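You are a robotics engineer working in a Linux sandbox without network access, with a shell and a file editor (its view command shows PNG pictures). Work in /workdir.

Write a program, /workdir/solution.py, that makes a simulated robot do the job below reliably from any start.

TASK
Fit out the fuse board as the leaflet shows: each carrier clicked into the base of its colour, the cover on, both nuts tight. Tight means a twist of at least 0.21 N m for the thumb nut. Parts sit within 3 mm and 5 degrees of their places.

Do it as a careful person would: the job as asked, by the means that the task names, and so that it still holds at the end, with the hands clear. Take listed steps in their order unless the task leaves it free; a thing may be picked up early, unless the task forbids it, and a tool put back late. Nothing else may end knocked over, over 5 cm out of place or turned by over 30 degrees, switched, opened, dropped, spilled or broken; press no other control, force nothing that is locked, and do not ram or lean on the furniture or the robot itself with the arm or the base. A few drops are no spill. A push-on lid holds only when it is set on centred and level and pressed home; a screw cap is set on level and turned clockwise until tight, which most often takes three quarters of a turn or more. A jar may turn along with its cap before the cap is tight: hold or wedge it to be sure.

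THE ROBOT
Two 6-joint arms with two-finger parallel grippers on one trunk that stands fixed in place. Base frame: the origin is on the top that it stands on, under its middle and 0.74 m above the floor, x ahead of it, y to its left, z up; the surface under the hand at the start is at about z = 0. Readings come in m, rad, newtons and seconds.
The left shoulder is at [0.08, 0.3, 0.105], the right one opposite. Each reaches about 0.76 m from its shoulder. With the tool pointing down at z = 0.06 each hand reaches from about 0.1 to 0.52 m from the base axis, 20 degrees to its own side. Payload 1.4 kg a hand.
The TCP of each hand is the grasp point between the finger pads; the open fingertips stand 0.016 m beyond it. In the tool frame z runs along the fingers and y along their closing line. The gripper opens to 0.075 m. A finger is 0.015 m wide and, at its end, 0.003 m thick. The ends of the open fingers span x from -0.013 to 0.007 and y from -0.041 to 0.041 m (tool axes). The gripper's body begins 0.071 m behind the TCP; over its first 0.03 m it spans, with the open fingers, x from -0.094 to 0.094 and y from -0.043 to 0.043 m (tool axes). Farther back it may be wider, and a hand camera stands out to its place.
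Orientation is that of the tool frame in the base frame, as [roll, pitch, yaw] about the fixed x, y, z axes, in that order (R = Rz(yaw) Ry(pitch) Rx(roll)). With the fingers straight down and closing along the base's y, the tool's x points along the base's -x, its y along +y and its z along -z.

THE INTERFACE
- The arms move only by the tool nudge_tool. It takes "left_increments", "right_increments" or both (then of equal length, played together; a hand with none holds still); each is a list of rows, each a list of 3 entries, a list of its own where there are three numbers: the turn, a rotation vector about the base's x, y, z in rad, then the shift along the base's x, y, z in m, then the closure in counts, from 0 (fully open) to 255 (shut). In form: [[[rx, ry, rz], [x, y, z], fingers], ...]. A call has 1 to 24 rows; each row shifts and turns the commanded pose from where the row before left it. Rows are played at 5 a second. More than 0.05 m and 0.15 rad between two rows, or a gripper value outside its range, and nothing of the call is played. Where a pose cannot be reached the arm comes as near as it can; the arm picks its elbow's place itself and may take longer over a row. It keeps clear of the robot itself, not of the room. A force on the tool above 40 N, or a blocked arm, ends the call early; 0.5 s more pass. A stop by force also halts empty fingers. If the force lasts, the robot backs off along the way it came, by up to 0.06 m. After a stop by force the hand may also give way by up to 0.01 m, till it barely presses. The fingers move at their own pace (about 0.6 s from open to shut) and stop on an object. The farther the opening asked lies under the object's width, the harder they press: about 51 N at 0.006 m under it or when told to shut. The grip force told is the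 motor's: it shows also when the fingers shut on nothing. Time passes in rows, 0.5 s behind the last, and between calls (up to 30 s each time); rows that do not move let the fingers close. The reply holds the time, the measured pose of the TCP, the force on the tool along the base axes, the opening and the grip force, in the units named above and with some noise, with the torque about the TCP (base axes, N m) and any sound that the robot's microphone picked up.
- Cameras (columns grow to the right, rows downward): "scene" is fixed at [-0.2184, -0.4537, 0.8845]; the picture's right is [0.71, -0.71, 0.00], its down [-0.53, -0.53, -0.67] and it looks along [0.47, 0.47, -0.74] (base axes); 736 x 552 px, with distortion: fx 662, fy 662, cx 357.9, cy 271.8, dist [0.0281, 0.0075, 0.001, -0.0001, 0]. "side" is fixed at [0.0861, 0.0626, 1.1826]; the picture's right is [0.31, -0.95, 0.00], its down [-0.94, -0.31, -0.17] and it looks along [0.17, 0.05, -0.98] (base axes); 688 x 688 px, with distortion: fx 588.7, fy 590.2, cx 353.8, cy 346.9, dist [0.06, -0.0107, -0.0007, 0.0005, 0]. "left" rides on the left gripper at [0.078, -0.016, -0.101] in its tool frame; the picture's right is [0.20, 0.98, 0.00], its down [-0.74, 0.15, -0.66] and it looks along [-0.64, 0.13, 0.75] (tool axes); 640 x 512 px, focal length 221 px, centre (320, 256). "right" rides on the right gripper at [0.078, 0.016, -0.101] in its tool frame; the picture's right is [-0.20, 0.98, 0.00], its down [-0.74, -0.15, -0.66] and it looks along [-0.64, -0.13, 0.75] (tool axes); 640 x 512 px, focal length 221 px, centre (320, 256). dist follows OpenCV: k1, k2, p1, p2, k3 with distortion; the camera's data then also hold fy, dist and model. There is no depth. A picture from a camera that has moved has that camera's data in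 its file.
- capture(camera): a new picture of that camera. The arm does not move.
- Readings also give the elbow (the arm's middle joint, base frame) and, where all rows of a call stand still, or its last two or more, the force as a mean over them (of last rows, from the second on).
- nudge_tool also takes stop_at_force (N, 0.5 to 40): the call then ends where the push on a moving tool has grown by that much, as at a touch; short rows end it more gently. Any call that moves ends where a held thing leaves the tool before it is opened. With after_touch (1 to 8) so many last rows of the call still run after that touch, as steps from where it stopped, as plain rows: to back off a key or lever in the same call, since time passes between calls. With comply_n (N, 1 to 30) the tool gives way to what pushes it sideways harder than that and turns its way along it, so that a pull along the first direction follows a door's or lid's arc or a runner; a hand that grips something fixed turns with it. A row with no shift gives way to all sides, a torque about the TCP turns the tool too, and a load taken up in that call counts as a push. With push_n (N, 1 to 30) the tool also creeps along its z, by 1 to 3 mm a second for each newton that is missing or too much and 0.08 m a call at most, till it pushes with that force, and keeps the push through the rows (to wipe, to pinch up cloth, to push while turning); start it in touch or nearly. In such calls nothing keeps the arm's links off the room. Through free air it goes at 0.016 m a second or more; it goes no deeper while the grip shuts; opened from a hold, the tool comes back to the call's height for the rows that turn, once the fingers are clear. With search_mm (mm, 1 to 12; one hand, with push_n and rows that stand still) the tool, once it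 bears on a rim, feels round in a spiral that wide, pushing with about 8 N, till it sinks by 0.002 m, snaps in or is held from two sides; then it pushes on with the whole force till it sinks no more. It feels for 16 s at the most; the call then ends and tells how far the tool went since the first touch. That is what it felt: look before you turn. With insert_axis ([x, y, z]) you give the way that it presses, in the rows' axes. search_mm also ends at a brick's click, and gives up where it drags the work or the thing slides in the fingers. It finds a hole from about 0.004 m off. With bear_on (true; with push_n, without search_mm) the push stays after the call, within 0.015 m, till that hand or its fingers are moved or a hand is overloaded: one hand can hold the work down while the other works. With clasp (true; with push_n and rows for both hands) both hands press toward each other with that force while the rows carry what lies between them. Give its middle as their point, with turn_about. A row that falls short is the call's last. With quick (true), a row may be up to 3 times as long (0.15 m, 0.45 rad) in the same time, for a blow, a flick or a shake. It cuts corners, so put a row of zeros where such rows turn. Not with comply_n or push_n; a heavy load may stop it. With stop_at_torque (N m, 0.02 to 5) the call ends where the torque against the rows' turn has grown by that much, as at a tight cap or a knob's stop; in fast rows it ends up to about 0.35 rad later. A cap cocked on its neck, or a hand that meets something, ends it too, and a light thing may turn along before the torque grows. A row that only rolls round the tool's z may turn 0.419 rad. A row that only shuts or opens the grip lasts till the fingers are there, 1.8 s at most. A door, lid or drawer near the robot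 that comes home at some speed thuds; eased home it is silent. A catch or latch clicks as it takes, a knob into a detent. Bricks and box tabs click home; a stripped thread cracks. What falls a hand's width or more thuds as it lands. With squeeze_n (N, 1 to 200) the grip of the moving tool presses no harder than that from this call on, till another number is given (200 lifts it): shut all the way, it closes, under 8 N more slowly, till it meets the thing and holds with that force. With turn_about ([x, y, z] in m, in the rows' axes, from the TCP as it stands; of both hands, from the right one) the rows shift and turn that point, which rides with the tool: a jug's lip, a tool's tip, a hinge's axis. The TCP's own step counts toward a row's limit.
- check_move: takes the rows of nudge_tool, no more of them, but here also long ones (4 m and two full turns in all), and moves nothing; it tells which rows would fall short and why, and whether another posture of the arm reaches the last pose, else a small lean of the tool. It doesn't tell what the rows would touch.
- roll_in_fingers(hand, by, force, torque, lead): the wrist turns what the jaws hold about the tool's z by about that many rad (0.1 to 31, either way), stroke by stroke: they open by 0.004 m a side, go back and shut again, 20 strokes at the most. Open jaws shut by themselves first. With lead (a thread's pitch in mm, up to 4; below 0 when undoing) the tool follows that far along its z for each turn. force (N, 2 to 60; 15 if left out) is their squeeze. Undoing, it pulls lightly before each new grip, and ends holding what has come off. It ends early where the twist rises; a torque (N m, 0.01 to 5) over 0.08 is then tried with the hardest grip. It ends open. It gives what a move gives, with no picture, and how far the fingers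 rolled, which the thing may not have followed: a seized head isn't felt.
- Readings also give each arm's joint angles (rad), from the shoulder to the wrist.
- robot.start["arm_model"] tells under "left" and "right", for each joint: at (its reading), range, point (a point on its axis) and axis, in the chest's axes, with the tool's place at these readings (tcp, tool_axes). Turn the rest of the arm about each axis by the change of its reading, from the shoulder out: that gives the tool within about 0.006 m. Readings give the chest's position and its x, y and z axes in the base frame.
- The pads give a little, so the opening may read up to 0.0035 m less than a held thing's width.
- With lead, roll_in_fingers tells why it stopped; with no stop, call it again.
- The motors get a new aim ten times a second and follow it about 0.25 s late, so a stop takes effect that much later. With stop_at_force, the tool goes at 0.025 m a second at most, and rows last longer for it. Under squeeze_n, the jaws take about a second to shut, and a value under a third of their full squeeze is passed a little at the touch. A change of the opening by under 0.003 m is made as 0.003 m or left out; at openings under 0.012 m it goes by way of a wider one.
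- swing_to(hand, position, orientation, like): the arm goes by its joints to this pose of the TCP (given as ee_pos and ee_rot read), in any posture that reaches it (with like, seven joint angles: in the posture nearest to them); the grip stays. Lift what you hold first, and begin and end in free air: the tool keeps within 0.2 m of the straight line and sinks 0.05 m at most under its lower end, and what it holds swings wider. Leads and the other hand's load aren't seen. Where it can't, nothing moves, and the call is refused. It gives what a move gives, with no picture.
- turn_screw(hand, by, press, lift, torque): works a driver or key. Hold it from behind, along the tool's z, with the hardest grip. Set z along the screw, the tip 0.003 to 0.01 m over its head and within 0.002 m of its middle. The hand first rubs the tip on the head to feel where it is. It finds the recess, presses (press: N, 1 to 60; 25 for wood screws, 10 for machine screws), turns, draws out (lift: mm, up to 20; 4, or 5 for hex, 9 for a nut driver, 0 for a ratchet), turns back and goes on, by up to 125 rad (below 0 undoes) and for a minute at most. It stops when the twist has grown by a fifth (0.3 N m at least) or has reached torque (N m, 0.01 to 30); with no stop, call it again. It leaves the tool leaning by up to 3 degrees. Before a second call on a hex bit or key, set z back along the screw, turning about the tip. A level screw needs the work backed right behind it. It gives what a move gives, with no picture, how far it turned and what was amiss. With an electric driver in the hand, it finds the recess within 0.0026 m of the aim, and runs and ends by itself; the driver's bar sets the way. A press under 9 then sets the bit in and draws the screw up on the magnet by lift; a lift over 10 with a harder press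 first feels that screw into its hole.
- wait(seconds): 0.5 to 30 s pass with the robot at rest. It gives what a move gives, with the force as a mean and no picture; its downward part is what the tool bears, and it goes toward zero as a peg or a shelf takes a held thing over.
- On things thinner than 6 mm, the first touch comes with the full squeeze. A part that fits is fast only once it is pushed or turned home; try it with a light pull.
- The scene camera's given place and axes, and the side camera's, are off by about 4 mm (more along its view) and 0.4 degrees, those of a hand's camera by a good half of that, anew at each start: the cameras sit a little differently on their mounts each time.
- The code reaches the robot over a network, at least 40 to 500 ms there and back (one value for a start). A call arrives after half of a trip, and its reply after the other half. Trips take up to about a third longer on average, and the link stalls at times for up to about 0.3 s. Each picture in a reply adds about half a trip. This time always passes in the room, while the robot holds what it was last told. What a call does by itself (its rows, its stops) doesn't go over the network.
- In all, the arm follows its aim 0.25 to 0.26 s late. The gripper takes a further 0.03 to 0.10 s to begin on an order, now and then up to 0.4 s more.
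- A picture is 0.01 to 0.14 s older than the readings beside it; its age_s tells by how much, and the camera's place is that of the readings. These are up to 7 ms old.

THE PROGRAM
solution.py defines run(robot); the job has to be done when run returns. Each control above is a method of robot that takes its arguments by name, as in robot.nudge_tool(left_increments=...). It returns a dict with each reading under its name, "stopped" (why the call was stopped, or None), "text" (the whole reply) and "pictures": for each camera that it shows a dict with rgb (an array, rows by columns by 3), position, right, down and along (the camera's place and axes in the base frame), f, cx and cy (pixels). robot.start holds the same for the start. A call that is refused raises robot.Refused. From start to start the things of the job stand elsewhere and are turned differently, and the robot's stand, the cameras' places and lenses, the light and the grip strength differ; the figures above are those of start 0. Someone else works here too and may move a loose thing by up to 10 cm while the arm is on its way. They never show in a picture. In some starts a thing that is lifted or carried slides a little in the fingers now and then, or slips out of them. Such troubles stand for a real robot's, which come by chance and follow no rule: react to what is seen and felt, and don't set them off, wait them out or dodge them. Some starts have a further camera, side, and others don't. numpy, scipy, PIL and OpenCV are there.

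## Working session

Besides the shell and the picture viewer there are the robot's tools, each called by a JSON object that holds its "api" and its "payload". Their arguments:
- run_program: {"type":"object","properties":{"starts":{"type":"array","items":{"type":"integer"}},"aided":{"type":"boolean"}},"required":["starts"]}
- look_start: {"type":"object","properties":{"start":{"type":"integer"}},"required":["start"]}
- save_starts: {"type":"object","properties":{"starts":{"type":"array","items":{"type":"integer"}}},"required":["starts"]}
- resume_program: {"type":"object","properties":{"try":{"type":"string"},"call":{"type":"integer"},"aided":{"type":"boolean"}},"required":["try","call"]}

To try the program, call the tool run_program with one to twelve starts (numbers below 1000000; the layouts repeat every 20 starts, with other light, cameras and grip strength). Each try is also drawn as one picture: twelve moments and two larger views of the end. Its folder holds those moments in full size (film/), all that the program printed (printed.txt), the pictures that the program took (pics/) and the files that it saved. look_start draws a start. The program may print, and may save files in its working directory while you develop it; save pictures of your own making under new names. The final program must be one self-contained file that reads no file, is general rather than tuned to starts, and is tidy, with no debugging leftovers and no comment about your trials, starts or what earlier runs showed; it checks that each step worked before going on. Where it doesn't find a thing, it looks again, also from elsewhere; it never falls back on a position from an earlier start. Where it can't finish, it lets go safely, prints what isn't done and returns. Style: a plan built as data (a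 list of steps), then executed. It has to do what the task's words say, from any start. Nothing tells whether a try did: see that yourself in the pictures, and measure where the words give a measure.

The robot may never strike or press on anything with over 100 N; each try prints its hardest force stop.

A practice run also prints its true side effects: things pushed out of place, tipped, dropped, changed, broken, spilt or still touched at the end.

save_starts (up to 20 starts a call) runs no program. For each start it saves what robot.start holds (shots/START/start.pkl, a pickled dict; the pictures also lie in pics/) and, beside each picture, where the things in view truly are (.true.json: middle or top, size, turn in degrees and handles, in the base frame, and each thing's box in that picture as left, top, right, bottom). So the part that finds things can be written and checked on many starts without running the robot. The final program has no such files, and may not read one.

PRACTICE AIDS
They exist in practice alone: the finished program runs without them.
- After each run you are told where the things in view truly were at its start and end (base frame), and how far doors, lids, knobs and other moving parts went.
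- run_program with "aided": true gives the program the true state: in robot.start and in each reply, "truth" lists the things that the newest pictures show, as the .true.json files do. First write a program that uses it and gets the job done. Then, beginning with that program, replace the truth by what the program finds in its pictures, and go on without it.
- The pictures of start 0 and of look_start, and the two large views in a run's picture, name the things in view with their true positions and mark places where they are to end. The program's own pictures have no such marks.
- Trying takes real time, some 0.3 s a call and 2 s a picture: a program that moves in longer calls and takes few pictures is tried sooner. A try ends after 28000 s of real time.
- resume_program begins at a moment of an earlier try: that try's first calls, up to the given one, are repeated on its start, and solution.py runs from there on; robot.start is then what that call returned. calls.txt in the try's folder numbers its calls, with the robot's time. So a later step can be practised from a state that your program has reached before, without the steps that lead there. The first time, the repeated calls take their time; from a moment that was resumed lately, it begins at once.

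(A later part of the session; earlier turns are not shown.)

```bash
cd /workdir/dev && cat src/i_looking.py src/j_planning.py
```

```text
# ---------------------------------------------------------------------------- looking around

class Scout:
    """Takes the hands' cameras to where they see what is wanted, and tells the world what they saw."""

    def __init__(self, world):
        self.world = world

    def park(self, arm):
        self.world.travel(arm, arm.parked)

    def bring(self, arm, q):
        """Take one arm to these readings, once the other one is out of its way."""
        other = self.world.other(arm)
        if abs(other.q - other.parked).max() > 0.1:
            self.park(other)
        self.world.travel(arm, q)

    def glance(self, arm):
        """Take a picture and, if it shows the board, learn from it where the hand is."""
        world, view = self.world, arm.picture()
        view.board_found = world.calibration.learn(arm.side, arm.q, view, BOARD, world.screens(arm))
        arm.carry_load()
        return view

    def look(self, arm):
        view = self.glance(arm)
        self.world.notice(view, self.world.screens(arm, without=self.world.things))
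        return view

    def hiding(self, arm, thing):
        """All that may hide a thing from a hand's camera, but for the hand itself."""
        return join(self.world.screens(arm, without=[thing]), moved(self.world.board, BOARD.solids))

    def inspect(self, arm, thing):
        """From close by, find just how a loose thing lies (it may stand on its blades or lean), and what is around it."""
        world, view = self.world, self.glance(arm)
        solids, ray = self.hiding(arm, thing), thing.middle - view.pose[:3, 3]
        shape = (BODY if thing.is_block else thing.kind).shape(thing.colour)
        fits = [(replace(thing, pose=along(ray * rise / ray[2]) @ thing.pose).fit_in(view, solids, 6, 5, tilt, 5, shape), doubt)
                for rise, tilt, doubt in ((0, 2, 0), (0.012, 2, 0.04), (-0.012, 2, 0.04), (0.003, 9, 0.06))]
        found = max(fits, key=lambda offer: offer[0].support + 0.3 * offer[0].colour - offer[1])[0]
        seen = convincing(found, thing.kind)
        if seen:
            if abs(found.pose[2, 3] - thing.pose[2, 3]) > 0.008:
                thing.votes = np.zeros((2, 4))
            thing.clarity = 0
            thing.seen_at(found.pose, view, solids)
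            self.locate(view, thing, solids)
            if abs(thing.pose[2, :3]).max() > np.cos(5 * DEG):
                hand = arm.pose
                world.calibration.learn_level(arm.side, arm.q, thing.foot)
                thing.pose, view.pose = arm.pose @ inv(hand) @ [thing.pose, view.pose]
            thing.clarity, thing.loose = 1.3, False
        else:
            world.lose(thing)
        world.notice(view, world.screens(arm, without=world.things))
        thing.loose = True
        if not seen:
            raise Trouble(f'the {thing} is not where it was')

    def locate(self, view, thing, solids, mm=2.0, degrees=1.5):
        """Refine the pose of a thing that is known about this well; tells whether the picture shows it there."""
        found = thing.fit_in(view, solids, mm, mm, degrees, degrees)
        seen = convincing(found, thing.kind, by_colour=thing.loose)
        if seen:
            thing.pose = found.pose
        return seen or found.colour > 0.4

    def measure_hold(self, arm, view):
        """See how the load sits in the fingers: it can have slid along them, but not across."""
        thing, grip = arm.load, arm.held_by
        hold = twist(untwist(arm.hold @ grip.tool) * (1, 0, 1, 0, 1, 0)) @ inv(grip.tool)
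        solids, best = self.hiding(arm, thing), (0, None)
        for mm, degrees, liking in ((0.8, 0.5, 0.09), (2.5, 1.5, 0.03), (7, 7, 0)):
            doubt = respread(spread((mm, min(mm, 1.5), mm), (0.6, degrees, 0.6)), hold)
            found = fit(view, thing.shape, arm.pose @ hold, doubt, solids, search=mm > 1)
            if convincing(found, thing.kind, by_colour=False):
                best = max(best, (found.support + 0.3 * found.colour + liking, found.pose), key=first)
        if not best[0]:
            raise Trouble(f'the {thing} is not seen in the hand')
        arm.hold = inv(arm.pose) @ best[1]
        arm.carry_load()

    def find(self, kind, colour):
        """The loose thing of this kind and colour; if none is known for sure, the bench is looked over again."""
        def alike():
            return [thing for thing in self.world.things if thing.loose and thing.colour == colour]

        def enough():
            return len(alike()) > (kind is BASE) or any(thing.lead_as(kind) > 8 for thing in alike())

        while self.world.lost_at and not enough():
            with contextlib.suppress(Trouble):
                self.look_at(self.world.lost_at.pop() + np.c_[circle(0.06, 8), np.zeros(8)], 0.24)
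        for _ in range(3):
            if not enough():
                self.survey(enough)
        if not alike():
            raise Trouble(f'no {colour} {kind.name} was found')
        best = max(alike(), key=lambda thing: thing.lead_as(kind) + thing.clarity)
        for thing in alike():
            if thing.is_block:
                thing.taken_for = kind if thing is best else None
                thing.decide()
        return best

    def lock_on(self):
        """Find the board, and from it where each hand truly is."""
        world = self.world
        for arm in world.arms:
            arm.grip(0.004)
            self.park(arm)
        for swing, arm in itertools.product((40, 20, 60, 0), world.arms):
            self.bring(arm, posture(arm.side, swing * DEG, 0.27, 0.2, 30 * DEG))
            found = find_board(arm.picture(), world.other(arm).solids())
            if found.support > 0.7 and found.count > 300 and found.colour > 0.55:
                world.calibration.board_guess = shift(*found.pose[:2, 3]) @ turn('z', heading(found.pose))
                break
        else:
            raise Trouble('the board was not found')
        for arm in (arm, world.other(arm)):
            found = 0
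            for distance in (0.34, 0.3, 0.26, 0.36, 0.3, 0.26, 0.3):
                if found < 3:
                    found += self.look_at(put(world.board, skin(*LEGEND, (0.045, 0.045), 0.05)), distance, [arm]).board_found
            if not found:
                raise Trouble(f'the {arm.name} hand does not see the board')

    def look_at(self, points, distance, arms=None, subject=None):
        """Take a picture of these points from about this far, and from elsewhere than the last ones."""
        world, middle, offers = self.world, points.mean(0), []
        for arm in arms or world.arms:
            count, random = 600, world.random
            outward = np.arctan2(middle[1] - arm.side * SHOULDER[1], middle[0] - SHOULDER[0])
            tools = tool_down(outward + random.normal(0, 35 * DEG, count), random.uniform(-20, 55, count) * DEG)
            tools = tools @ turn('x', random.normal(0, 8 * DEG, count))
            ahead = np.c_[-random.uniform(0.05, 0.35, count), random.normal(0, 0.2, count), np.ones(count)]
            sights = np.einsum('nij,nj->ni', tools[:, :3, :3], ahead / norm(ahead, axis=1, keepdims=True))
            eyes = middle - sights * distance * random.uniform(0.9, 1.3, (count, 1))
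            tools[:, :3, 3] = eyes - put(tools, arm.mount[:3, 3])
            q = world.calibration.readings_for(arm.side, tools)
            novelty = norm(eyes[:, None] - np.reshape([np.ones(3)] + world.eyes[-4:], (-1, 3)), axis=2).min(1)
            merit = (ramp(novelty, 0, 0.5 * distance) - sights[:, 2] - 1.5 * norm(eyes - middle, axis=1) / distance
                     - 0.08 * norm(q - arm.q, axis=1))
            offers += [(merit[k], arm, q[k], tools[k]) for k in np.flatnonzero(slack(q) > 0.08)]
        screens = join(world.fixed_solids(), world.thing_solids([subject]))
        screens = screens[[distances(points, solid[None]).min() > 0 for solid in screens]]
        for _, arm, q, tool in sorted(offers, key=lambda offer: -offer[0]):
            if (arm.view_from(tool, arm.opening).shows(points, screens).mean() > 0.7
                    and world.room(arm, q, world.obstacles(arm, other_q=world.other(arm).parked), arm.opening) > 0.02):
                self.bring(arm, q)
                return self.look(arm)
        raise Trouble('there is no place to look from')

    def survey(self, enough=lambda: False):
        """Look over the bench, view by view, till all of it has been seen well or enough has been found."""
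        world, fixed = self.world, self.world.fixed_solids()
        for arm in world.arms:
            self.park(arm)
            arm.grip(0.004)
        places = grid((0.02, 0.7), (-0.72, 0.72), 0.03) + (0, 0, 0.02)
        places = places[(distances(places, join(fixed, MAST)) > 0.005) & (abs(places[:, 1] - world.board[1, 3]) < 0.62)]
        offers = []
        for arm in world.arms:
            swing, reach, pitch = world.random.uniform((-100 * DEG, 0.15, 5 * DEG), (100 * DEG, 0.4, 40 * DEG), (120, 3)).T
            q = posture(arm.side, swing, reach, world.random.uniform(0.14, 0.22, 120), pitch)
            q = q[slack(q) > 0.05]
            obstacles = world.obstacles(arm, other_q=world.other(arm).parked)
            for q in q[world.room(arm, q, obstacles, arm.opening) > 0.03]:
                view = arm.view_from(world.calibration.hand(arm.side, q), arm.opening)
                sights = view.pose[:3, 3] - places
                far = norm(sights, axis=1)
                seen = view.shows(places, join(fixed, MAST, foot_solids(arm.side))) & view.shows(places + (0, 0, 0.03))
                offers.append((arm, q, seen * ramp(far, 0.55, 0.3) * ramp(sights[:, 2] / far, 0.45, 0.75)))
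        wanted, chosen = np.full(len(places), 1.5), []
        while len(chosen) < 20:
            arm, q, sight = max(offers, key=lambda offer: np.minimum(offer[2], wanted) @ wanted)
            if np.minimum(sight, wanted) @ wanted < 4:
                break
            wanted = np.maximum(wanted - sight, 0)
            chosen.append((arm, q))
        for arm, q in sorted(chosen, key=lambda offer: (offer[0].side, offer[1][0])):
            if enough():
                break
            self.bring(arm, q)
            self.look(arm)
        world.unseen = NO_SOLIDS


# ---------------------------------------------------------------------------- choosing grips

@dataclass(eq=False)
class Grip:
    """A way to hold a thing, in the thing's frame: the tool's pose over one of its faces.

    In a final grip the thing can be fitted; one that passes on leaves room for the other hand's final grip.
    """
    face: np.ndarray
    pitch: float
    tool: np.ndarray
    depth: float
    width: float
    final: bool
    passes_on: bool

    @property
    def up(self):
        return self.face[:3, 2]


def grips_over(face, top, depth, width, final=True, passes_on=False):
    """Grips at all pitches. A face has z outward and y along the closing line; the fingertips reach so deep under its top."""
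    for pitch in np.arange(-36, 61, 6) * DEG:
        tool = tool_down(0, pitch)
        pad, *tips = put(tool, [(0, 0, 0.012), (-FINGER_FRONT, 0, 0.016), (FINGER_FRONT, 0, 0.016)])
        tool = face @ shift(-pad[0], 0, top - depth - min(tip[2] for tip in tips)) @ tool
        yield Grip(face, pitch, tool, depth, width, final, passes_on)


def block_grips(size, depth_from_top):
    """By the sides, by the ends or, with a finger between a carrier's blades, by the top and the bottom."""
    for face in twist(np.c_[np.zeros((24, 3)), Rotation.create_group('O').as_rotvec()]).round():
        _, width, height = abs(size @ face[:3, :3])
        from_top, (by_ends, by_sides, _) = face[2, 2] == 1, face[:3, 1] != 0
        if by_ends or by_sides:
            yield from grips_over(face, height / 2, depth_from_top if from_top else 0.0175, width,
                                  from_top and by_sides, by_ends and not from_top)
        elif face[1, 2]:
            for depth in (0.014, 0.009):
                yield from (grip for grip in grips_over(face, height / 2, depth, width, False) if grip.pitch >= 0)


HALF_TURNS = turn('z', np.array([0, np.pi]))
ALL_ROUND = turn('z', np.arange(0, 360, 15) * DEG)
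GRIPS = {
    BASE: list(block_grips(BASE_SIZE, 0.012)),
    CARRIER: list(block_grips(CARRIER_SIZE, 0.0175)),
    NUT: [grip for face in ALL_ROUND for grip in grips_over(face, NUT_HEIGHT / 2, 0.0125, 2 * NUT_RADIUS)],
    COVER: [grip for face in HALF_TURNS @ turn('z', np.pi / 2) for grip in grips_over(face, HANDLE[2][1], 0.014, 2 * HANDLE[0][1])],
}


@dataclass
class Pick:
    """How to take a thing, and how easy that is: 1 with room and reach to spare, 0 with none."""
    ease: float
    arm: Arm = None
    grip: Grip = None
    opening: float = None
    then: object = None


@dataclass
class HandOver:
    """Where the other hand takes the thing over."""
    pose: np.ndarray
    pick: Pick


@dataclass
class PutDown:
    """Where the thing is laid, to be taken anew."""
    pose: np.ndarray


def way_in(tool, up, rises=(0.005, 0.017, 0.03, 0.03, 0.025), backs=(0, 0, 0, 0.02, 0.05)):
    """The tool's poses on its way to a grip, from just short of it out to where the hand first looks."""
    lifts = along(np.array(rises)[:, None] * np.array(up)[..., None, :])
    return lifts @ tool[..., None, :, :] @ shift(z=-np.array(backs))


def way_down(tool, height):
    """The tool's poses on the way down to where it sets a thing, from just short of that up to this height."""
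    return way_in(tool, (0, 0, 1), np.linspace(0.005, height, 3), (0, 0, 0))


class Planner:
    """Finds how a thing can get to its place: in one grip, by way of the other hand, or laid down on the way."""
    SPARE_ROOM = 0.008
    SPARE_SLACK = 0.2
    GOOD = 0.5
    LEAST = 0.1

    def __init__(self, world, thing, step=None, mishaps=()):
        self.world, self.thing, self.step, self.mishaps = world, thing, step, mishaps
        self.grips = GRIPS[thing.kind]
        self.solids = {arm: world.obstacles(arm, [thing], world.other(arm).parked) for arm in world.arms}
        for name in ('final_ease', 'onward', 'ease_from_spot'):
            setattr(self, name, functools.cache(getattr(self, name)))

    def reach(self, arm, paths):
        """The readings along paths of tool poses, and how easily the arm reaches them."""
        q = self.world.calibration.readings_for(arm.side, paths)
        return q, np.minimum(slack(q).min(-1) / self.SPARE_SLACK, 1)

    def space(self, arm, q, opening, solids=None, spare=SPARE_ROOM):
        solids = self.solids[arm] if solids is None else solids
        return ramp(self.world.room(arm, q, solids, opening).min(), -0.003, spare)

    def opening_for(self, arm, q, grip):
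        """The ease of taking a thing along these readings, and the opening that is best for it."""
        best = -np.inf, None
        for opening in np.minimum(grip.width + np.array([0.022, 0.016, 0.011]), FULL_OPENING):
            ease = min((opening - grip.width) / 0.018, 1)
            if ease > best[0]:
                best = max(best, (min(ease, self.space(arm, q, opening)), opening), key=first)
        return best

    def fitting_eases(self, arm, tool, width):
        """For each of the ways round that the thing may sit, how easily an arm fits it with its tool so on it."""
        q, reach = self.reach(arm, way_down(self.step.places(self.world) @ tool, self.step.hover))
        eases = [min(ease, self.space(arm, path, width + 0.004, spare=0.004)) if ease > 0 else 0 for path, ease in zip(q, reach)]
        return np.min([np.roll(eases, k) for k in range(-self.step.sweep, self.step.sweep + 1)], 0)

    def final_ease(self, arm, pitch):
        """How easily an arm fits the thing, held at this pitch; it sees best at a moderate one."""
        grip = next(grip for grip in self.grips if grip.final and grip.pitch == pitch)
        return self.fitting_eases(arm, grip.tool, grip.width).max() * (1 - 0.5 * abs(pitch - 20 * DEG))

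    def onward(self, arm, grip):
        """How easily the thing gets to its place from this grip, and the hand-over that it takes for that."""
        best = self.final_ease(arm, grip.pitch) if grip.final else 0, None
        if grip.passes_on:
            taker = self.world.other(arm)
            finals = [(self.final_ease(taker, final.pitch), final) for final in self.grips if final.final]
            for ease, final in sorted(finals, key=first, reverse=True)[:8]:
                if ease > best[0] + 0.1:
                    meeting_ease, hand_over = self.meeting(arm, grip, taker, final)
                    best = max(best, (0.95 * min(ease, meeting_ease), hand_over), key=first)
        return best

    def meeting(self, giver, given, taker, taken):
        """The best place in the air for one hand to take the thing from the other."""
        opening, coming = taken.width + 0.022, way_in(taken.tool, taken.up)
        leaving = given.tool @ shift(z=-np.array([0, 0.015, 0.03, 0.05]))
        apart = min(clearance(put_balls(poses, hand_balls(arm.side, round(width / MM))),
                              moved(tool, join(hand_solids(other_width), wrist_solids(-arm.side)))).min()
                    for arm, poses, width, tool, other_width in ((taker, coming, opening, given.tool, given.width),
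                                                                 (giver, leaving, given.width, taken.tool, taken.width)))
        best, random, count = (0, None), np.random.default_rng(0), 3000
        if apart < 0.003:
            return best
        spots = along(random.uniform((0.2, -0.15, 0.07), (0.42, 0.15, 0.25), (count, 3)))
        yaw, pitch, roll = random.uniform((-40, -30, -60), (130, 80, 60), (count, 3)).T * DEG
        poses = spots @ tool_down(-taker.side * yaw, pitch) @ turn('x', roll) @ inv(taken.tool)
        slacks = np.minimum(slack(joints_for(giver.side, poses @ given.tool)), slack(joints_for(taker.side, poses @ taken.tool)))
        for pose in poses[np.argsort(poses[:, 2, 3] - np.minimum(slacks, 0.35))[:16]]:
            (giving, reach), (taking, reach_too) = self.reach(giver, pose @ leaving), self.reach(taker, pose @ coming)
            ease = min(reach, reach_too, apart / self.SPARE_ROOM)
            for arm, q, other, other_q in ((giver, giving, taker, taking[0]), (taker, taking, giver, giving[0])):
                if ease > best[0] + 0.05:
                    solids = join(self.world.scenery(arm, [self.thing]), other.solids(other_q)[:3], TABLE)
                    ease = min(ease, self.space(arm, q, opening, grown(solids, 0.02)))
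            if ease > best[0] + 0.05:
                best = ease, HandOver(pose, Pick(ease, taker, taken, opening))
        return best

    def best_pick(self, pose, onward):
        """The easiest way to take the thing from this pose and to go on with it."""
        grips, offers = [grip for grip in self.grips if pose[2, :3] @ grip.up > 0.6], []
        paths = pose @ way_in(np.array([grip.tool for grip in grips]), [grip.up for grip in grips])
        for arm in self.world.arms:
            for grip, path, q, reach in zip(grips, paths, *self.reach(arm, paths)):
                tried = sum(who is arm and np.less(gap(tool, path[0]), (0.04, 0.25)).all() for who, tool in self.mishaps)
                liking = 0.5 ** tried * (1 - 0.2 * abs(grip.pitch - 15 * DEG)) * ramp(grip.depth, 0.005, 0.012)
                offers.append((reach, liking, arm, grip, q))
        best = Pick(0)
        for reach, liking, arm, grip, q in sorted(offers, key=lambda offer: -offer[0] * offer[1]):
            needed = (best.ease + 0.04) / liking
            if reach > needed and (onward != self.onward or grip.final or grip.passes_on):
                space, opening = self.opening_for(arm, q, grip)
                if space > needed:
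                    rest, then = onward(arm, grip)
                    if rest > needed:
                        best = Pick(liking * min(reach, space, rest), arm, grip, opening, then)
        return best

    def spots(self):
        """Free places on the bench where the thing could lie, and a bound on how easy it is to go on from each."""
        thing, world, count = self.thing, self.world, 1200
        rests = QUARTER_TURNS[thing.kind is CARRIER:] if thing.is_block else np.eye(4)[None]
        rests = shift(z=-put(rests, thing.kind.points)[..., 2].min(1)) @ rests
        x, y, yaw = world.random.uniform((0.12, -0.45, -np.pi), (0.42, 0.45, np.pi), (count, 3)).T
        poses = shift(x, y) @ turn('z', yaw) @ rests[np.arange(count) % len(rests)]
        solids = join(world.scenery(world.arms[0], [thing]), foot_solids(1))
        free = distances(put(poses, thing.kind.points[::4]), solids).min(1)
        poses, bound = poses[free > 0.015], ramp(free, 0, 0.04)[free > 0.015]
        if self.step:
            reach = np.zeros(len(poses))
            for arm, grip in itertools.product(world.arms, self.grips[::2]):
                if grip.final and self.onward(arm, grip)[0] > self.LEAST or grip.passes_on and abs(grip.pitch) < 0.3 and any(
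                        self.final_ease(world.other(arm), other.pitch) > self.LEAST for other in self.grips if other.final):
                    slacks = slack(joints_for(arm.side, poses @ along(0.03 * grip.up) @ grip.tool)) / 0.3
                    reach = np.maximum(reach, np.minimum(slacks, 1 if grip.final else 0.8) * (poses[:, 2, :3] @ grip.up > 0.6))
            bound = np.minimum(bound, reach)
        return poses, bound * (1 - 0.5 * norm(poses[:, :2, 3] - (0.28, world.board[1, 3] / 2), axis=1))

    def ease_from_spot(self, k):
        return self.best_pick(self.spots[0][k], self.onward).ease if self.step else 1

    def laying(self, arm, tool, width):
        """The best place for an arm to lay the thing down, with its tool so on it."""
        (poses, bound), best = self.spots, (0, None)
        q, reach = self.reach(arm, way_down(poses @ tool, 0.04))
        bound = np.minimum(bound, reach) * ((poses @ tool)[:, 2, 2] < -0.45)
        for k in np.argsort(-bound)[:12]:
            if bound[k] > best[0] + 0.15:
                ease = min(bound[k], self.space(arm, q[k], width + 0.012))
                if ease > best[0] + 0.15:
                    best = max(best, (min(ease, self.ease_from_spot(k)), PutDown(poses[k])), key=first)
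        return best

    def pick(self):
        """The best way for the thing; with no step, the best way to lay it elsewhere."""
        best = self.best_pick(self.thing.pose, self.onward) if self.step else Pick(0)
        if best.ease < self.GOOD:
            other = self.best_pick(self.thing.pose, lambda arm, grip: self.laying(arm, grip.tool, grip.width))
            if other.ease > best.ease + 0.2 or best.ease < self.LEAST:
                return other
        return best
```

```bash
cd /workdir/dev && cat src/k_handling.py src/l_fitting.py src/m_plan.py src/n_run.py; cat devhead.py spy.py s2.py build.sh
```

```text
# ---------------------------------------------------------------------------- taking things and laying them down

class Hands:
    """Takes things, passes them from hand to hand and lays them down."""
    TOUCH = 15

    def __init__(self, world, scout):
        self.world, self.scout = world, scout
        self.mishaps = []

    def readings(self, arm, tool):
        return self.world.calibration.readings_for(arm.side, tool)

    def fetch(self, step):
        """Get the step's thing into a hand that can fit it, and tell which."""
        for arm in self.world.arms:
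            if arm.load and self.go_on(arm, step):
                return next(arm for arm in self.world.arms if arm.load)
        for _ in range(4):
            thing = self.scout.find(step.kind, step.colour)
            pick = Planner(self.world, thing, step, self.mishaps).pick()
            if pick.ease < Planner.LEAST:
                self.make_room(thing)
            elif self.pick_up(thing, pick, lambda: self.scout.find(step.kind, step.colour) is thing):
                if isinstance(pick.then, HandOver):
                    return self.hand_over(pick.arm, pick.then)
                if pick.then is None:
                    return pick.arm
                self.put_down(pick.arm, pick.then.pose)
        raise Trouble(f'{step.name} could not be taken')

    def go_on(self, arm, step):
        """Go on with a thing that is in the hand already; False if it had to be laid down."""
        thing = arm.load
        planner = Planner(self.world, thing, step if (thing.kind, thing.colour) == (step.kind, step.colour) else None)
        ease, hand_over = planner.onward(arm, arm.held_by) if planner.step and arm.tries < 3 else (0, None)
        arm.tries += 1
        if ease < Planner.LEAST:
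            self.lay_aside(arm, planner)
        elif hand_over:
            self.hand_over(arm, hand_over)
        return ease >= Planner.LEAST

    def lay_aside(self, arm, planner):
        _, plan = planner.laying(arm, inv(arm.hold), arm.held_by.width)
        if not plan:
            raise Trouble(f'there is no place for the {arm.load}')
        self.put_down(arm, plan.pose)

    def recover(self):
        """After a trouble: note what has left the fingers, and get the hands clear."""
        for arm in self.world.arms:
            arm.call('wait', seconds=0.5)
            if arm.load and arm.opening < arm.held_by.width - 0.006:
                self.world.lose(arm.load)
                arm.load = None
            with contextlib.suppress(Trouble):
                arm.find_aim()
                if self.world.room(arm, arm.q, self.world.scenery(arm), arm.opening, arm.load_balls()) < 0.012:
                    arm.lift(0.025)

    def make_room(self, thing):
        """There is no way to take a thing: move its nearest neighbour that can be moved, or else look again."""
        near = [(distances(thing.middle, other.solids), other) for other in self.world.things
                if other.loose and other.kind in GRIPS and other is not thing]
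        for distance, other in sorted(near, key=first):
            pick = Planner(self.world, other, mishaps=self.mishaps).pick() if distance < 0.07 else Pick(0)
            if pick.ease >= Planner.LEAST:
                return self.pick_up(other, pick) and self.put_down(pick.arm, pick.then.pose)
        self.mishaps.clear()
        self.scout.look_at(thing.middle[None], 0.22, subject=thing)

    def pick_up(self, thing, pick, still_wanted=lambda: True):
        """Take a thing off the bench; no use trying, and so False, if a close look shows that the plan was wrong."""
        arm, grip, planned = pick.arm, pick.grip, (thing.kind, thing.pose)
        way = way_in(grip.tool, grip.up)
        self.mishaps.append((arm, thing.pose @ way[0]))
        self.scout.bring(arm, self.readings(arm, thing.pose @ way[-1]))
        arm.grip(pick.opening)
        self.scout.inspect(arm, thing)
        planner = Planner(self.world, thing)
        q, reach = planner.reach(arm, thing.pose @ way)
        space, opening = planner.opening_for(arm, q, grip) if reach > 0 else (0, None)
        if not still_wanted() or thing.kind is not planned[0] or gap(planned[1], thing.pose)[1] > 0.4 or space < pick.ease / 3:
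            self.mishaps.pop()
            return False
        arm.grip(opening)
        self.close_in(arm, thing, grip)
        arm.lift(0.03)
        self.scout.measure_hold(arm, self.scout.glance(arm))
        self.mishaps.pop()
        return True

    def close_in(self, arm, thing, grip):
        """From where the hand first looks, bring the fingers round a thing and shut them."""
        arm.move(thing.pose @ along(0.028 * grip.up) @ grip.tool, pace=0.012)
        hand = arm.pose
        view = self.scout.glance(arm)
        thing.pose = arm.pose @ inv(hand) @ thing.pose
        if not self.scout.locate(view, thing, self.scout.hiding(arm, thing)):
            if thing.loose:
                self.world.lose(thing)
            raise Trouble(f'the {thing} is not where it was')
        goal = thing.pose @ grip.tool
        arm.settle(thing.pose @ along(0.024 * grip.up) @ grip.tool, 1.5 * MM, 2)
        arm.move(goal, pace=0.006, stop_at_force=self.TOUCH)
        arm.settle(goal, 1.5 * MM, 2)
        if gap(arm.pose, goal)[0] > 0.006:
            raise Trouble(f'the fingers do not get round the {thing}')
        arm.grip(0)
        if abs(arm.opening + 0.001 - grip.width) > 0.004:
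            arm.grip(min(grip.width + 0.012, FULL_OPENING))
            raise Trouble(f'the fingers did not shut on the {thing}')
        arm.load, arm.hold, arm.held_by, thing.loose = thing, inv(arm.pose) @ thing.pose, grip, False
        arm.tries = 0

    def hand_over(self, giver, plan):
        world, thing, taker, grip = self.world, giver.load, plan.pick.arm, plan.pick.grip
        self.scout.bring(giver, self.readings(giver, plan.pose @ inv(giver.hold)))
        self.scout.measure_hold(giver, self.scout.glance(giver))
        giver.settle(plan.pose @ inv(giver.hold), 3 * MM, 1)
        taker.grip(plan.pick.opening)
        world.travel(taker, self.readings(taker, thing.pose @ way_in(grip.tool, grip.up)[-1]))
        view = self.scout.glance(taker)
        if not self.scout.locate(view, thing, self.scout.hiding(taker, thing), 6, 2.5):
            raise Trouble(f'the {thing} is not seen in the other hand')
        self.close_in(taker, thing, grip)
        self.let_go(giver, 0.02)
        giver.move(giver.pose @ shift(z=-0.05), pace=0.012)
        self.scout.measure_hold(taker, self.scout.glance(taker))
        return taker

    def let_go(self, arm, by):
        width, arm.load = arm.held_by.width, None
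        arm.grip(min(width + by, FULL_OPENING))

    def put_down(self, arm, pose):
        thing = arm.load
        self.scout.bring(arm, self.readings(arm, shift(z=0.04) @ pose @ inv(arm.hold)))
        self.scout.measure_hold(arm, self.scout.glance(arm))
        arm.follow(arm.straight_to(shift(z=-0.002) @ pose @ inv(arm.hold), 0.006), stop_at_force=self.TOUCH)
        arm.find_aim()
        self.let_go(arm, 0.012)
        thing.pose, thing.loose, thing.clarity = pose, True, 1.0
        arm.lift(0.04)


# ---------------------------------------------------------------------------- fitting things to the board

@dataclass
class Entry:
    """How a thing is worked into its place, one corner first; the corner's y is toward the middle of the board.

    A move gives that corner's offset from its own place (mm), the thing's tilt toward the corner, along x and
    along y (degrees), the push toward the corner (N) and a number of rows. The first move is in free air. The
    thing is in once it is less than `sunk` over its place; else it is tried again, at the next of the shifts (mm).
    """
    corner: tuple
    moves: list
    sunk: float
    shifts: list


class Fitter:
    """Sets held things into their places on the board."""

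    def __init__(self, world, scout, hands):
        self.world, self.scout, self.hands = world, scout, hands

    def tool_for(self, arm, place, height=0.0):
        """The tool's pose with its load this high over a place on the board."""
        return self.world.board @ shift(z=height) @ place @ inv(arm.hold)

    def sight(self, arm):
        """One picture gives both the board and the load."""
        self.scout.measure_hold(arm, self.scout.glance(arm))

    def offset(self, thing, place):
        """How far a thing is from a place on the board: across, above, and by which angle."""
        off = inv(self.world.board @ place) @ thing.pose
        return norm(off[:2, 3]), off[2, 3], gap(np.eye(4), off)[1]

    def hover(self, arm, step):
        """Bring the load over its place, the way round that suits the arm, and tell that place."""
        eases = Planner(self.world, arm.load, step).fitting_eases(arm, inv(arm.hold), arm.held_by.width)
        if eases.max() < Planner.LEAST:
            raise Trouble('it cannot be fitted as it is held')
        place = step.place @ step.turns[eases.argmax()]
        self.scout.bring(arm, self.hands.readings(arm, self.tool_for(arm, place, step.hover)))
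        self.sight(arm)
        return place

    def line_up(self, arm, place):
        """Hold the load at this place, in free air."""
        arm.settle(self.tool_for(arm, place, 0.003), 2 * MM, 2)
        self.sight(arm)
        arm.settle(self.tool_for(arm, place))

    def work_in(self, arm, place, entry):
        corner = np.multiply(entry.corner, (1, -np.sign(place[1, 3]) or 1, 1))
        toward, stages, board = np.copysign(1, corner), [], self.world.board
        for offset, tilts, push, rows in entry.moves:
            point = place[:3, 3] + corner + toward * offset * MM
            tilt = turn('y', toward[0] * tilts[0] * DEG) @ turn('x', -toward[1] * tilts[1] * DEG)
            pose = along(point) @ tilt @ along(-corner - place[:3, 3]) @ place
            if rows:
                at = point if any(tilts) else put(pose, corner * (0, 0, 1))
                stages.append((self.tool_for(arm, pose), board[:3, :3] @ (toward * push), put(board, at), rows))
            else:
                self.line_up(arm, pose)
        if not arm.press(stages):
            raise Trouble('the hand was stopped')

    def enter(self, arm, step):
        """Get the load well into its place, and tell that place."""
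        place = self.hover(arm, step)
        for x, y in step.entry.shifts:
            self.work_in(arm, shift(x * MM, y * MM) @ place, step.entry)
            if self.offset(arm.load, place)[1] < step.entry.sunk:
                return place
            arm.relax()
            arm.lift(0.008)
        raise Trouble('it does not go in')

    def push_down(self, arm, place, force):
        """Push the load home where it is, and ease off again."""
        tool = shift(z=-self.offset(arm.load, place)[1]) @ arm.pose
        point = arm.load.pose[:3, 3]
        arm.press([(tool, (0, 0, -push), point, rows) for push, rows in ((force, 5), (force, 2), (2, 4))])

    def leave(self, arm, place):
        """Let go of the load, rise, and see that it stays in its place."""
        thing = arm.load
        arm.relax()
        self.hands.let_go(arm, 0.005)
        thing.pose = self.world.board @ place
        arm.lift(0.03)
        view = self.scout.glance(arm)
        seen = self.scout.locate(view, thing, self.scout.hiding(arm, thing), 2, 2)
        across, above, angle = self.offset(thing, place)
        if not seen or max(across, above) > 0.004 or angle > 5 * DEG:
            thing.loose = True
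            raise Trouble('it does not sit right')
        thing.pose = self.world.board @ place

    def seat(self, arm, step):
        self.leave(arm, self.enter(arm, step))

    def click(self, arm, step):
        place, arm.heard = self.enter(arm, step), ''
        for force in (22, 26, 30):
            if 'snap' not in arm.heard:
                self.push_down(arm, place, force)
        if 'snap' not in arm.heard:
            raise Trouble('it does not click')
        self.leave(arm, place)


# ---------------------------------------------------------------------------- the plan

@dataclass(eq=False)
class Step:
    """A thing, its place on the board and how it is fitted; how high it hovers first, and the ways round it may sit."""
    name: str
    kind: Kind
    colour: str
    place: np.ndarray
    entry: Entry
    fit: callable
    hover: float
    turns: np.ndarray = field(default_factory=lambda: HALF_TURNS)
    sweep: int = 0

    def places(self, world):
        return world.board @ self.place @ self.turns


BASE_Z = 0.044
CARRIER_Z = BASE_Z + (BASE_SIZE[2] + CARRIER_SIZE[2]) / 2
NUT_Z = PANEL_TOP + HOOD[2][1] + NUT_HEIGHT / 2

INTO_POCKET = Entry(BASE_SIZE / 2 * (-1, 1, -1), [
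    ((-3.5, -3.5, -13), (8, 8), (0, 0, 0), 0),
    ((-3.5, -3.5, -6), (8, 8), (0, 0, 1.5), 3),
    ((0, 0, -7), (8, 8), (4, 4, 2), 4),
    ((0, 0, -4), (8, 0), (3, 3, 4), 4),
    ((0, 0, -1), (0, 0), (3, 1, 5), 4),
    ((0, 0, 0), (0, 0), (0, 0, 10), 3),
    ((0, 0, 0), (0, 0), (0, 0, 3), 2),
], 0.003, [(0, 0), (2, 0), (-2, 0), (0, 0)])

INTO_SLOTS = Entry((0, BLADE_SIZE[1] / 2, -CARRIER_SIZE[2] / 2 - BLADE_SIZE[2]), [
    ((0, -2.5, -17), (0, 8), (0, 0, 0), 0),
    ((0, -2.5, -10), (0, 8), (0, 0, 2), 3),
    ((0, 0, -9), (0, 8), (0, 2.5, 3), 3),
    ((0, 0, -7), (0, 0), (0, 1.5, 5), 3),
    ((0, 0, -6), (0, 0), (0, 0, 6), 1),
], 0.0105, [(0, 0), (-1.5, 0), (1.5, 0), (0, 0), (-3, 0), (3, 0)])

OVER_STUDS = Entry((0, HOLE_X, -1e-6), [
    ((0, 0, -27), (0, 0), (0, 0, 0), 0),
    ((0, 0, -18), (0, 0), (0, 0, 2), 3),
    ((0, 0, 0), (0, 0), (0, 0, 3), 6),
], 0.004, [(0, 0), (0, 0), (1.5, 0), (-1.5, 0), (0, 1.5), (0, -1.5)])

ONTO_STUD = Entry((0, 0.003, -NUT_HEIGHT / 2), [
    ((0, 0, -23), (0, 0), (0, 0, 0), 0),
    ((0, 0, -15), (0, 0), (0, 0, 3), 3),
], 0.017, [(0, 0)])

PLAN = [
    *[Step(f'the {colour} base', BASE, colour, shift(0, pocket_y(colour), BASE_Z), INTO_POCKET, Fitter.seat, 0.035)
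      for colour in COLOURS],
    *[Step(f'the {colour} carrier', CARRIER, colour, shift(0, pocket_y(colour), CARRIER_Z), INTO_SLOTS, Fitter.click, 0.04)
      for colour in COLOURS],
    Step('the cover', COVER, 'cream', shift(STUDS[0][0, 3], 0, PANEL_TOP) @ turn('z', np.pi / 2), OVER_STUDS, Fitter.seat, 0.078),
    *[Step(f'the {side} nut', NUT, 'brass', stud @ shift(z=NUT_Z), ONTO_STUD, Fitter.seat, 0.035, ALL_ROUND, 2)
      for side, stud in zip(SIDES, STUDS)],
]


# ---------------------------------------------------------------------------- doing the job

class Job:
    ATTEMPTS = 10

    def __init__(self, world):
        self.world, self.scout = world, Scout(world)
        self.hands = Hands(world, self.scout)
        self.fitter = Fitter(world, self.scout, self.hands)

    def attempt(self, name, action, *arguments):
        """Do something, again and again if it goes wrong; tells whether it was done."""
        for _ in range(self.ATTEMPTS):
            try:
                action(*arguments)
                return True
            except (Trouble, self.world.robot.Refused) as trouble:
                print(f'{name}: {trouble}')
                self.hands.recover()
        return False

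    def look_over(self):
        self.scout.lock_on()
        self.scout.survey()

    def fit(self, step):
        step.fit(self.fitter, self.hands.fetch(step), step)


def run(robot):
    job, left = Job(World(robot)), list(PLAN)
    if job.attempt('looking over the bench', job.look_over):
        while left and job.attempt(left[0].name, job.fit, left[0]):
            left.pop(0)
    print('Not done: ' + ', '.join(step.name for step in left) if left else 'The fuse board is fitted out.')

import pickle, time, builtins
say=builtins.print; OUT=open('out.txt','w')
def print(*a,**k): say(*a,file=OUT,flush=True)
def tw(v): return np.r_[v[:3]*1e3,np.degrees(v[3:])].round(2)
np.set_printoptions(precision=4,suppress=True,linewidth=200)
class Logged:
    def __init__(s,robot):
        s.r=robot; s.start=robot.start; s.Refused=robot.Refused; s.log=[('start',{},s.slim(robot.start))]; s.last=robot.start; s.start0=s.log[0][2]; s.n=0; s.truth=robot.start.get('truth')
    def slim(s,r): return {**r,'pictures':{c:{k:v for k,v in p.items() if k!='rgb'} for c,p in r.get('pictures',{}).items()}}
    def __getattr__(s,name):
        def call(**k):
            try: r=getattr(s.r,name)(**k)
            except s.Refused as e:
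                s.log.append((name,k,{'refused':str(e)})); print('   REFUSED',name,str(e)[:200]); raise
            s.n+=1; s.log.append((name,k,s.slim(r)))
            if 'truth' in r: s.truth=r['truth']
            if 't' in r: s.last=r
            extra=[l for l in r['text'].split('\n') if l and not l.startswith(('stops so far','left_','right_','chest','t:','left joints','right joints'))] if name!='capture' else []
            if extra: print('   [%d %.0fs]'%(s.n,s.last['t']),' | '.join(extra)[:330])
            return r
        return call
    def save(s): pickle.dump(s.log,open('log.pkl','wb'))
def part_pose(t):
    c=np.array(t['centre']); T=shift(*c)@turn('z',t['yaw']*DEG)
    if t['name']=='fuse base': return T@turn('z',90*DEG)
    if t['name']=='fuse carrier':
        if t['tilt']<20: return T@shift(z=.007)@turn('z',90*DEG)
        return T@turn('y',t['tilt']*DEG)@shift(z=.0068)@turn('z',90*DEG)
    return T

import traceback, base64
KINDS={k.name:k for k in (BASE,CARRIER,BODY,NUT,COVER,HOLDER)}
def checkpoint(W,rb,tag):
    C=W.calibration
    st=dict(tag=tag,start=rb.start0,n=rb.n,cal=(C.board_guess,C.state,C.covariance,C.posture),
      things=[{**vars(t),'kind':t.kind.name,'taken_for':t.taken_for and t.taken_for.name} for t in W.things],
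      arms=[{**{k:v for k,v in vars(a).items() if k not in('robot','calibration','reply')},'load':a.load and W.things.index(a.load),'held_by':a.load and GRIPS[a.load.kind].index(a.held_by)} for a in W.arms])
    pickle.dump(st,open('ck_%d.pkl'%rb.n,'wb')); print('== %s t=%.0f call %d'%(tag,rb.last['t'],rb.n),flush=True)
def restore(rb):
    st=pickle.loads(base64.b64decode(CK)); now=rb.start; rb.start0=st['start']; rb.n=st['n']
    rb.start={**st['start'],'pictures':{c:{**p,'rgb':np.zeros((512,640,3),np.uint8)} for c,p in st['start']['pictures'].items()}}
    W=World(rb); C=W.calibration; C.board_guess,C.state,C.covariance,C.posture=st['cal']; W.unseen=NO_SOLIDS
    W.things=[Thing(**{**t,'kind':KINDS[t['kind']],'taken_for':KINDS.get(t['taken_for'])}) for t in st['things']]
    for a,d in zip(W.arms,st['arms']):
        vars(a).update(d); a.reply=now if 'left_width' in now else rb.wait(seconds=.5)
        if d['load'] is not None: a.load=W.things[d['load']]; a.held_by=GRIPS[a.load.kind][d['held_by']]
    return W,st['tag']

import traceback
def spy(cls,name,fmt):
    f=getattr(cls,name)
    def g(s,*a,**k):
        r=f(s,*a,**k); print(' ',name[:4],fmt(s,r,*a),flush=True); return r
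    setattr(cls,name,g)
def truth_near(W,thing):
    T=RB.truth['things'] if isinstance(RB.truth,dict) else RB.truth
    if not T: return ''
    t=min(T,key=lambda t:norm(np.array(t['centre'])-thing.pose[:3,3])); return '%s %s y%s t%s'%(t['name'][-5:],t['centre'],t['yaw'],t['tilt'])
def dsc(p): return '%s%s%d:%.2f'%(p.arm.name[0],'s' if p.grip.final else 'e' if p.grip.width>.04 else 'x',round(p.grip.pitch/DEG),p.ease) if p.arm else 'NONE'
_conv=convincing; LAST=[None]
def convincing(f,k,**o): LAST[0]=f; ALL.append(f); return _conv(f,k,**o)
ALL=[]
fq=lambda:'s%.2f c%.2f n%d'%(LAST[0].support,LAST[0].colour,LAST[0].count)
cap=lambda:'%d#%d'%(RB.n,sum(l[0]=='capture' for l in RB.log))
spy(Planner,'pick',lambda s,r:'%s %s %s %s'%(s.thing,s.thing.pose[:3,3].round(3),dsc(r),type(r.then).__name__))
spy(Scout,'locate',lambda s,r,v,t,*a:'%s bf%d %s %s %s'%(cap(),v.board_found,fq(),t.pose[:3,3].round(4),truth_near(s.world,t)))
spy(Scout,'measure_hold',lambda s,r,a,v:'%s bf%d %s hold %s w%.1f rel %s %s'%(cap(),v.board_found,'/'.join('%.0f'%(100*f.support) for f in ALL[-3:]),tw(untwist(a.hold@a.held_by.tool)),a.opening*1e3,(put(inv(s.world.board),a.load.pose[:3,3])*1e3).round(1),truth_near(s.world,a.load)))
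spy(Fitter,'offset',lambda s,r,*a:'%.1f %.1f %.1f'%(r[0]*1e3,r[1]*1e3,r[2]/DEG))

_rec=Hands.recover
def rec(s): print(''.join(l for l in traceback.format_exc().splitlines(True) if 'File' in l).replace('  File "solution.py", ','').replace('\n',' <')); _rec(s)
Hands.recover=rec

STEPS=range(13); Job.ATTEMPTS=2
_fetch=Hands.fetch
def fetch(s,st):
    if not any(a.load for a in s.world.arms): checkpoint(s.world,RB,st.name)
    arm=_fetch(s,st); checkpoint(s.world,RB,st.name); return arm
Hands.fetch=fetch
def run(robot):
    global RB
    RB=rb=Logged(robot)
    try:
        W,tag=restore(rb) if CK else (World(rb),None)
        J=Job(W); todo=[PLAN[i] for i in STEPS]
        if not CK: J.attempt('look',J.look_over); print('board',W.board[:2,3],heading(W.board)/DEG,rb.last['t'],[str(t) for t in W.things])
        else: todo=todo[[st.name for st in todo].index(tag):]
        while todo and J.attempt('!!'+todo[0].name,J.fit,todo[0]): todo.pop(0)
        say('left',[st.name for st in todo])
    except Exception as e: print(traceback.format_exc()); say(repr(e))
    finally: rb.save()
#!/bin/sh
# usage: [CK=run/ck_N.pkl] build.sh [extra dev files]
cd /workdir/dev; cat src/*.py "$@" > /workdir/solution.py
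if [ $# -gt 0 ]; then if [ -n "$CK" ]; then echo "CK='$(base64 -w0 ../runs/$CK)'"; else echo "CK=None"; fi >> /workdir/solution.py; fi
python -m py_compile /workdir/solution.py && wc -l /workdir/solution.py
```

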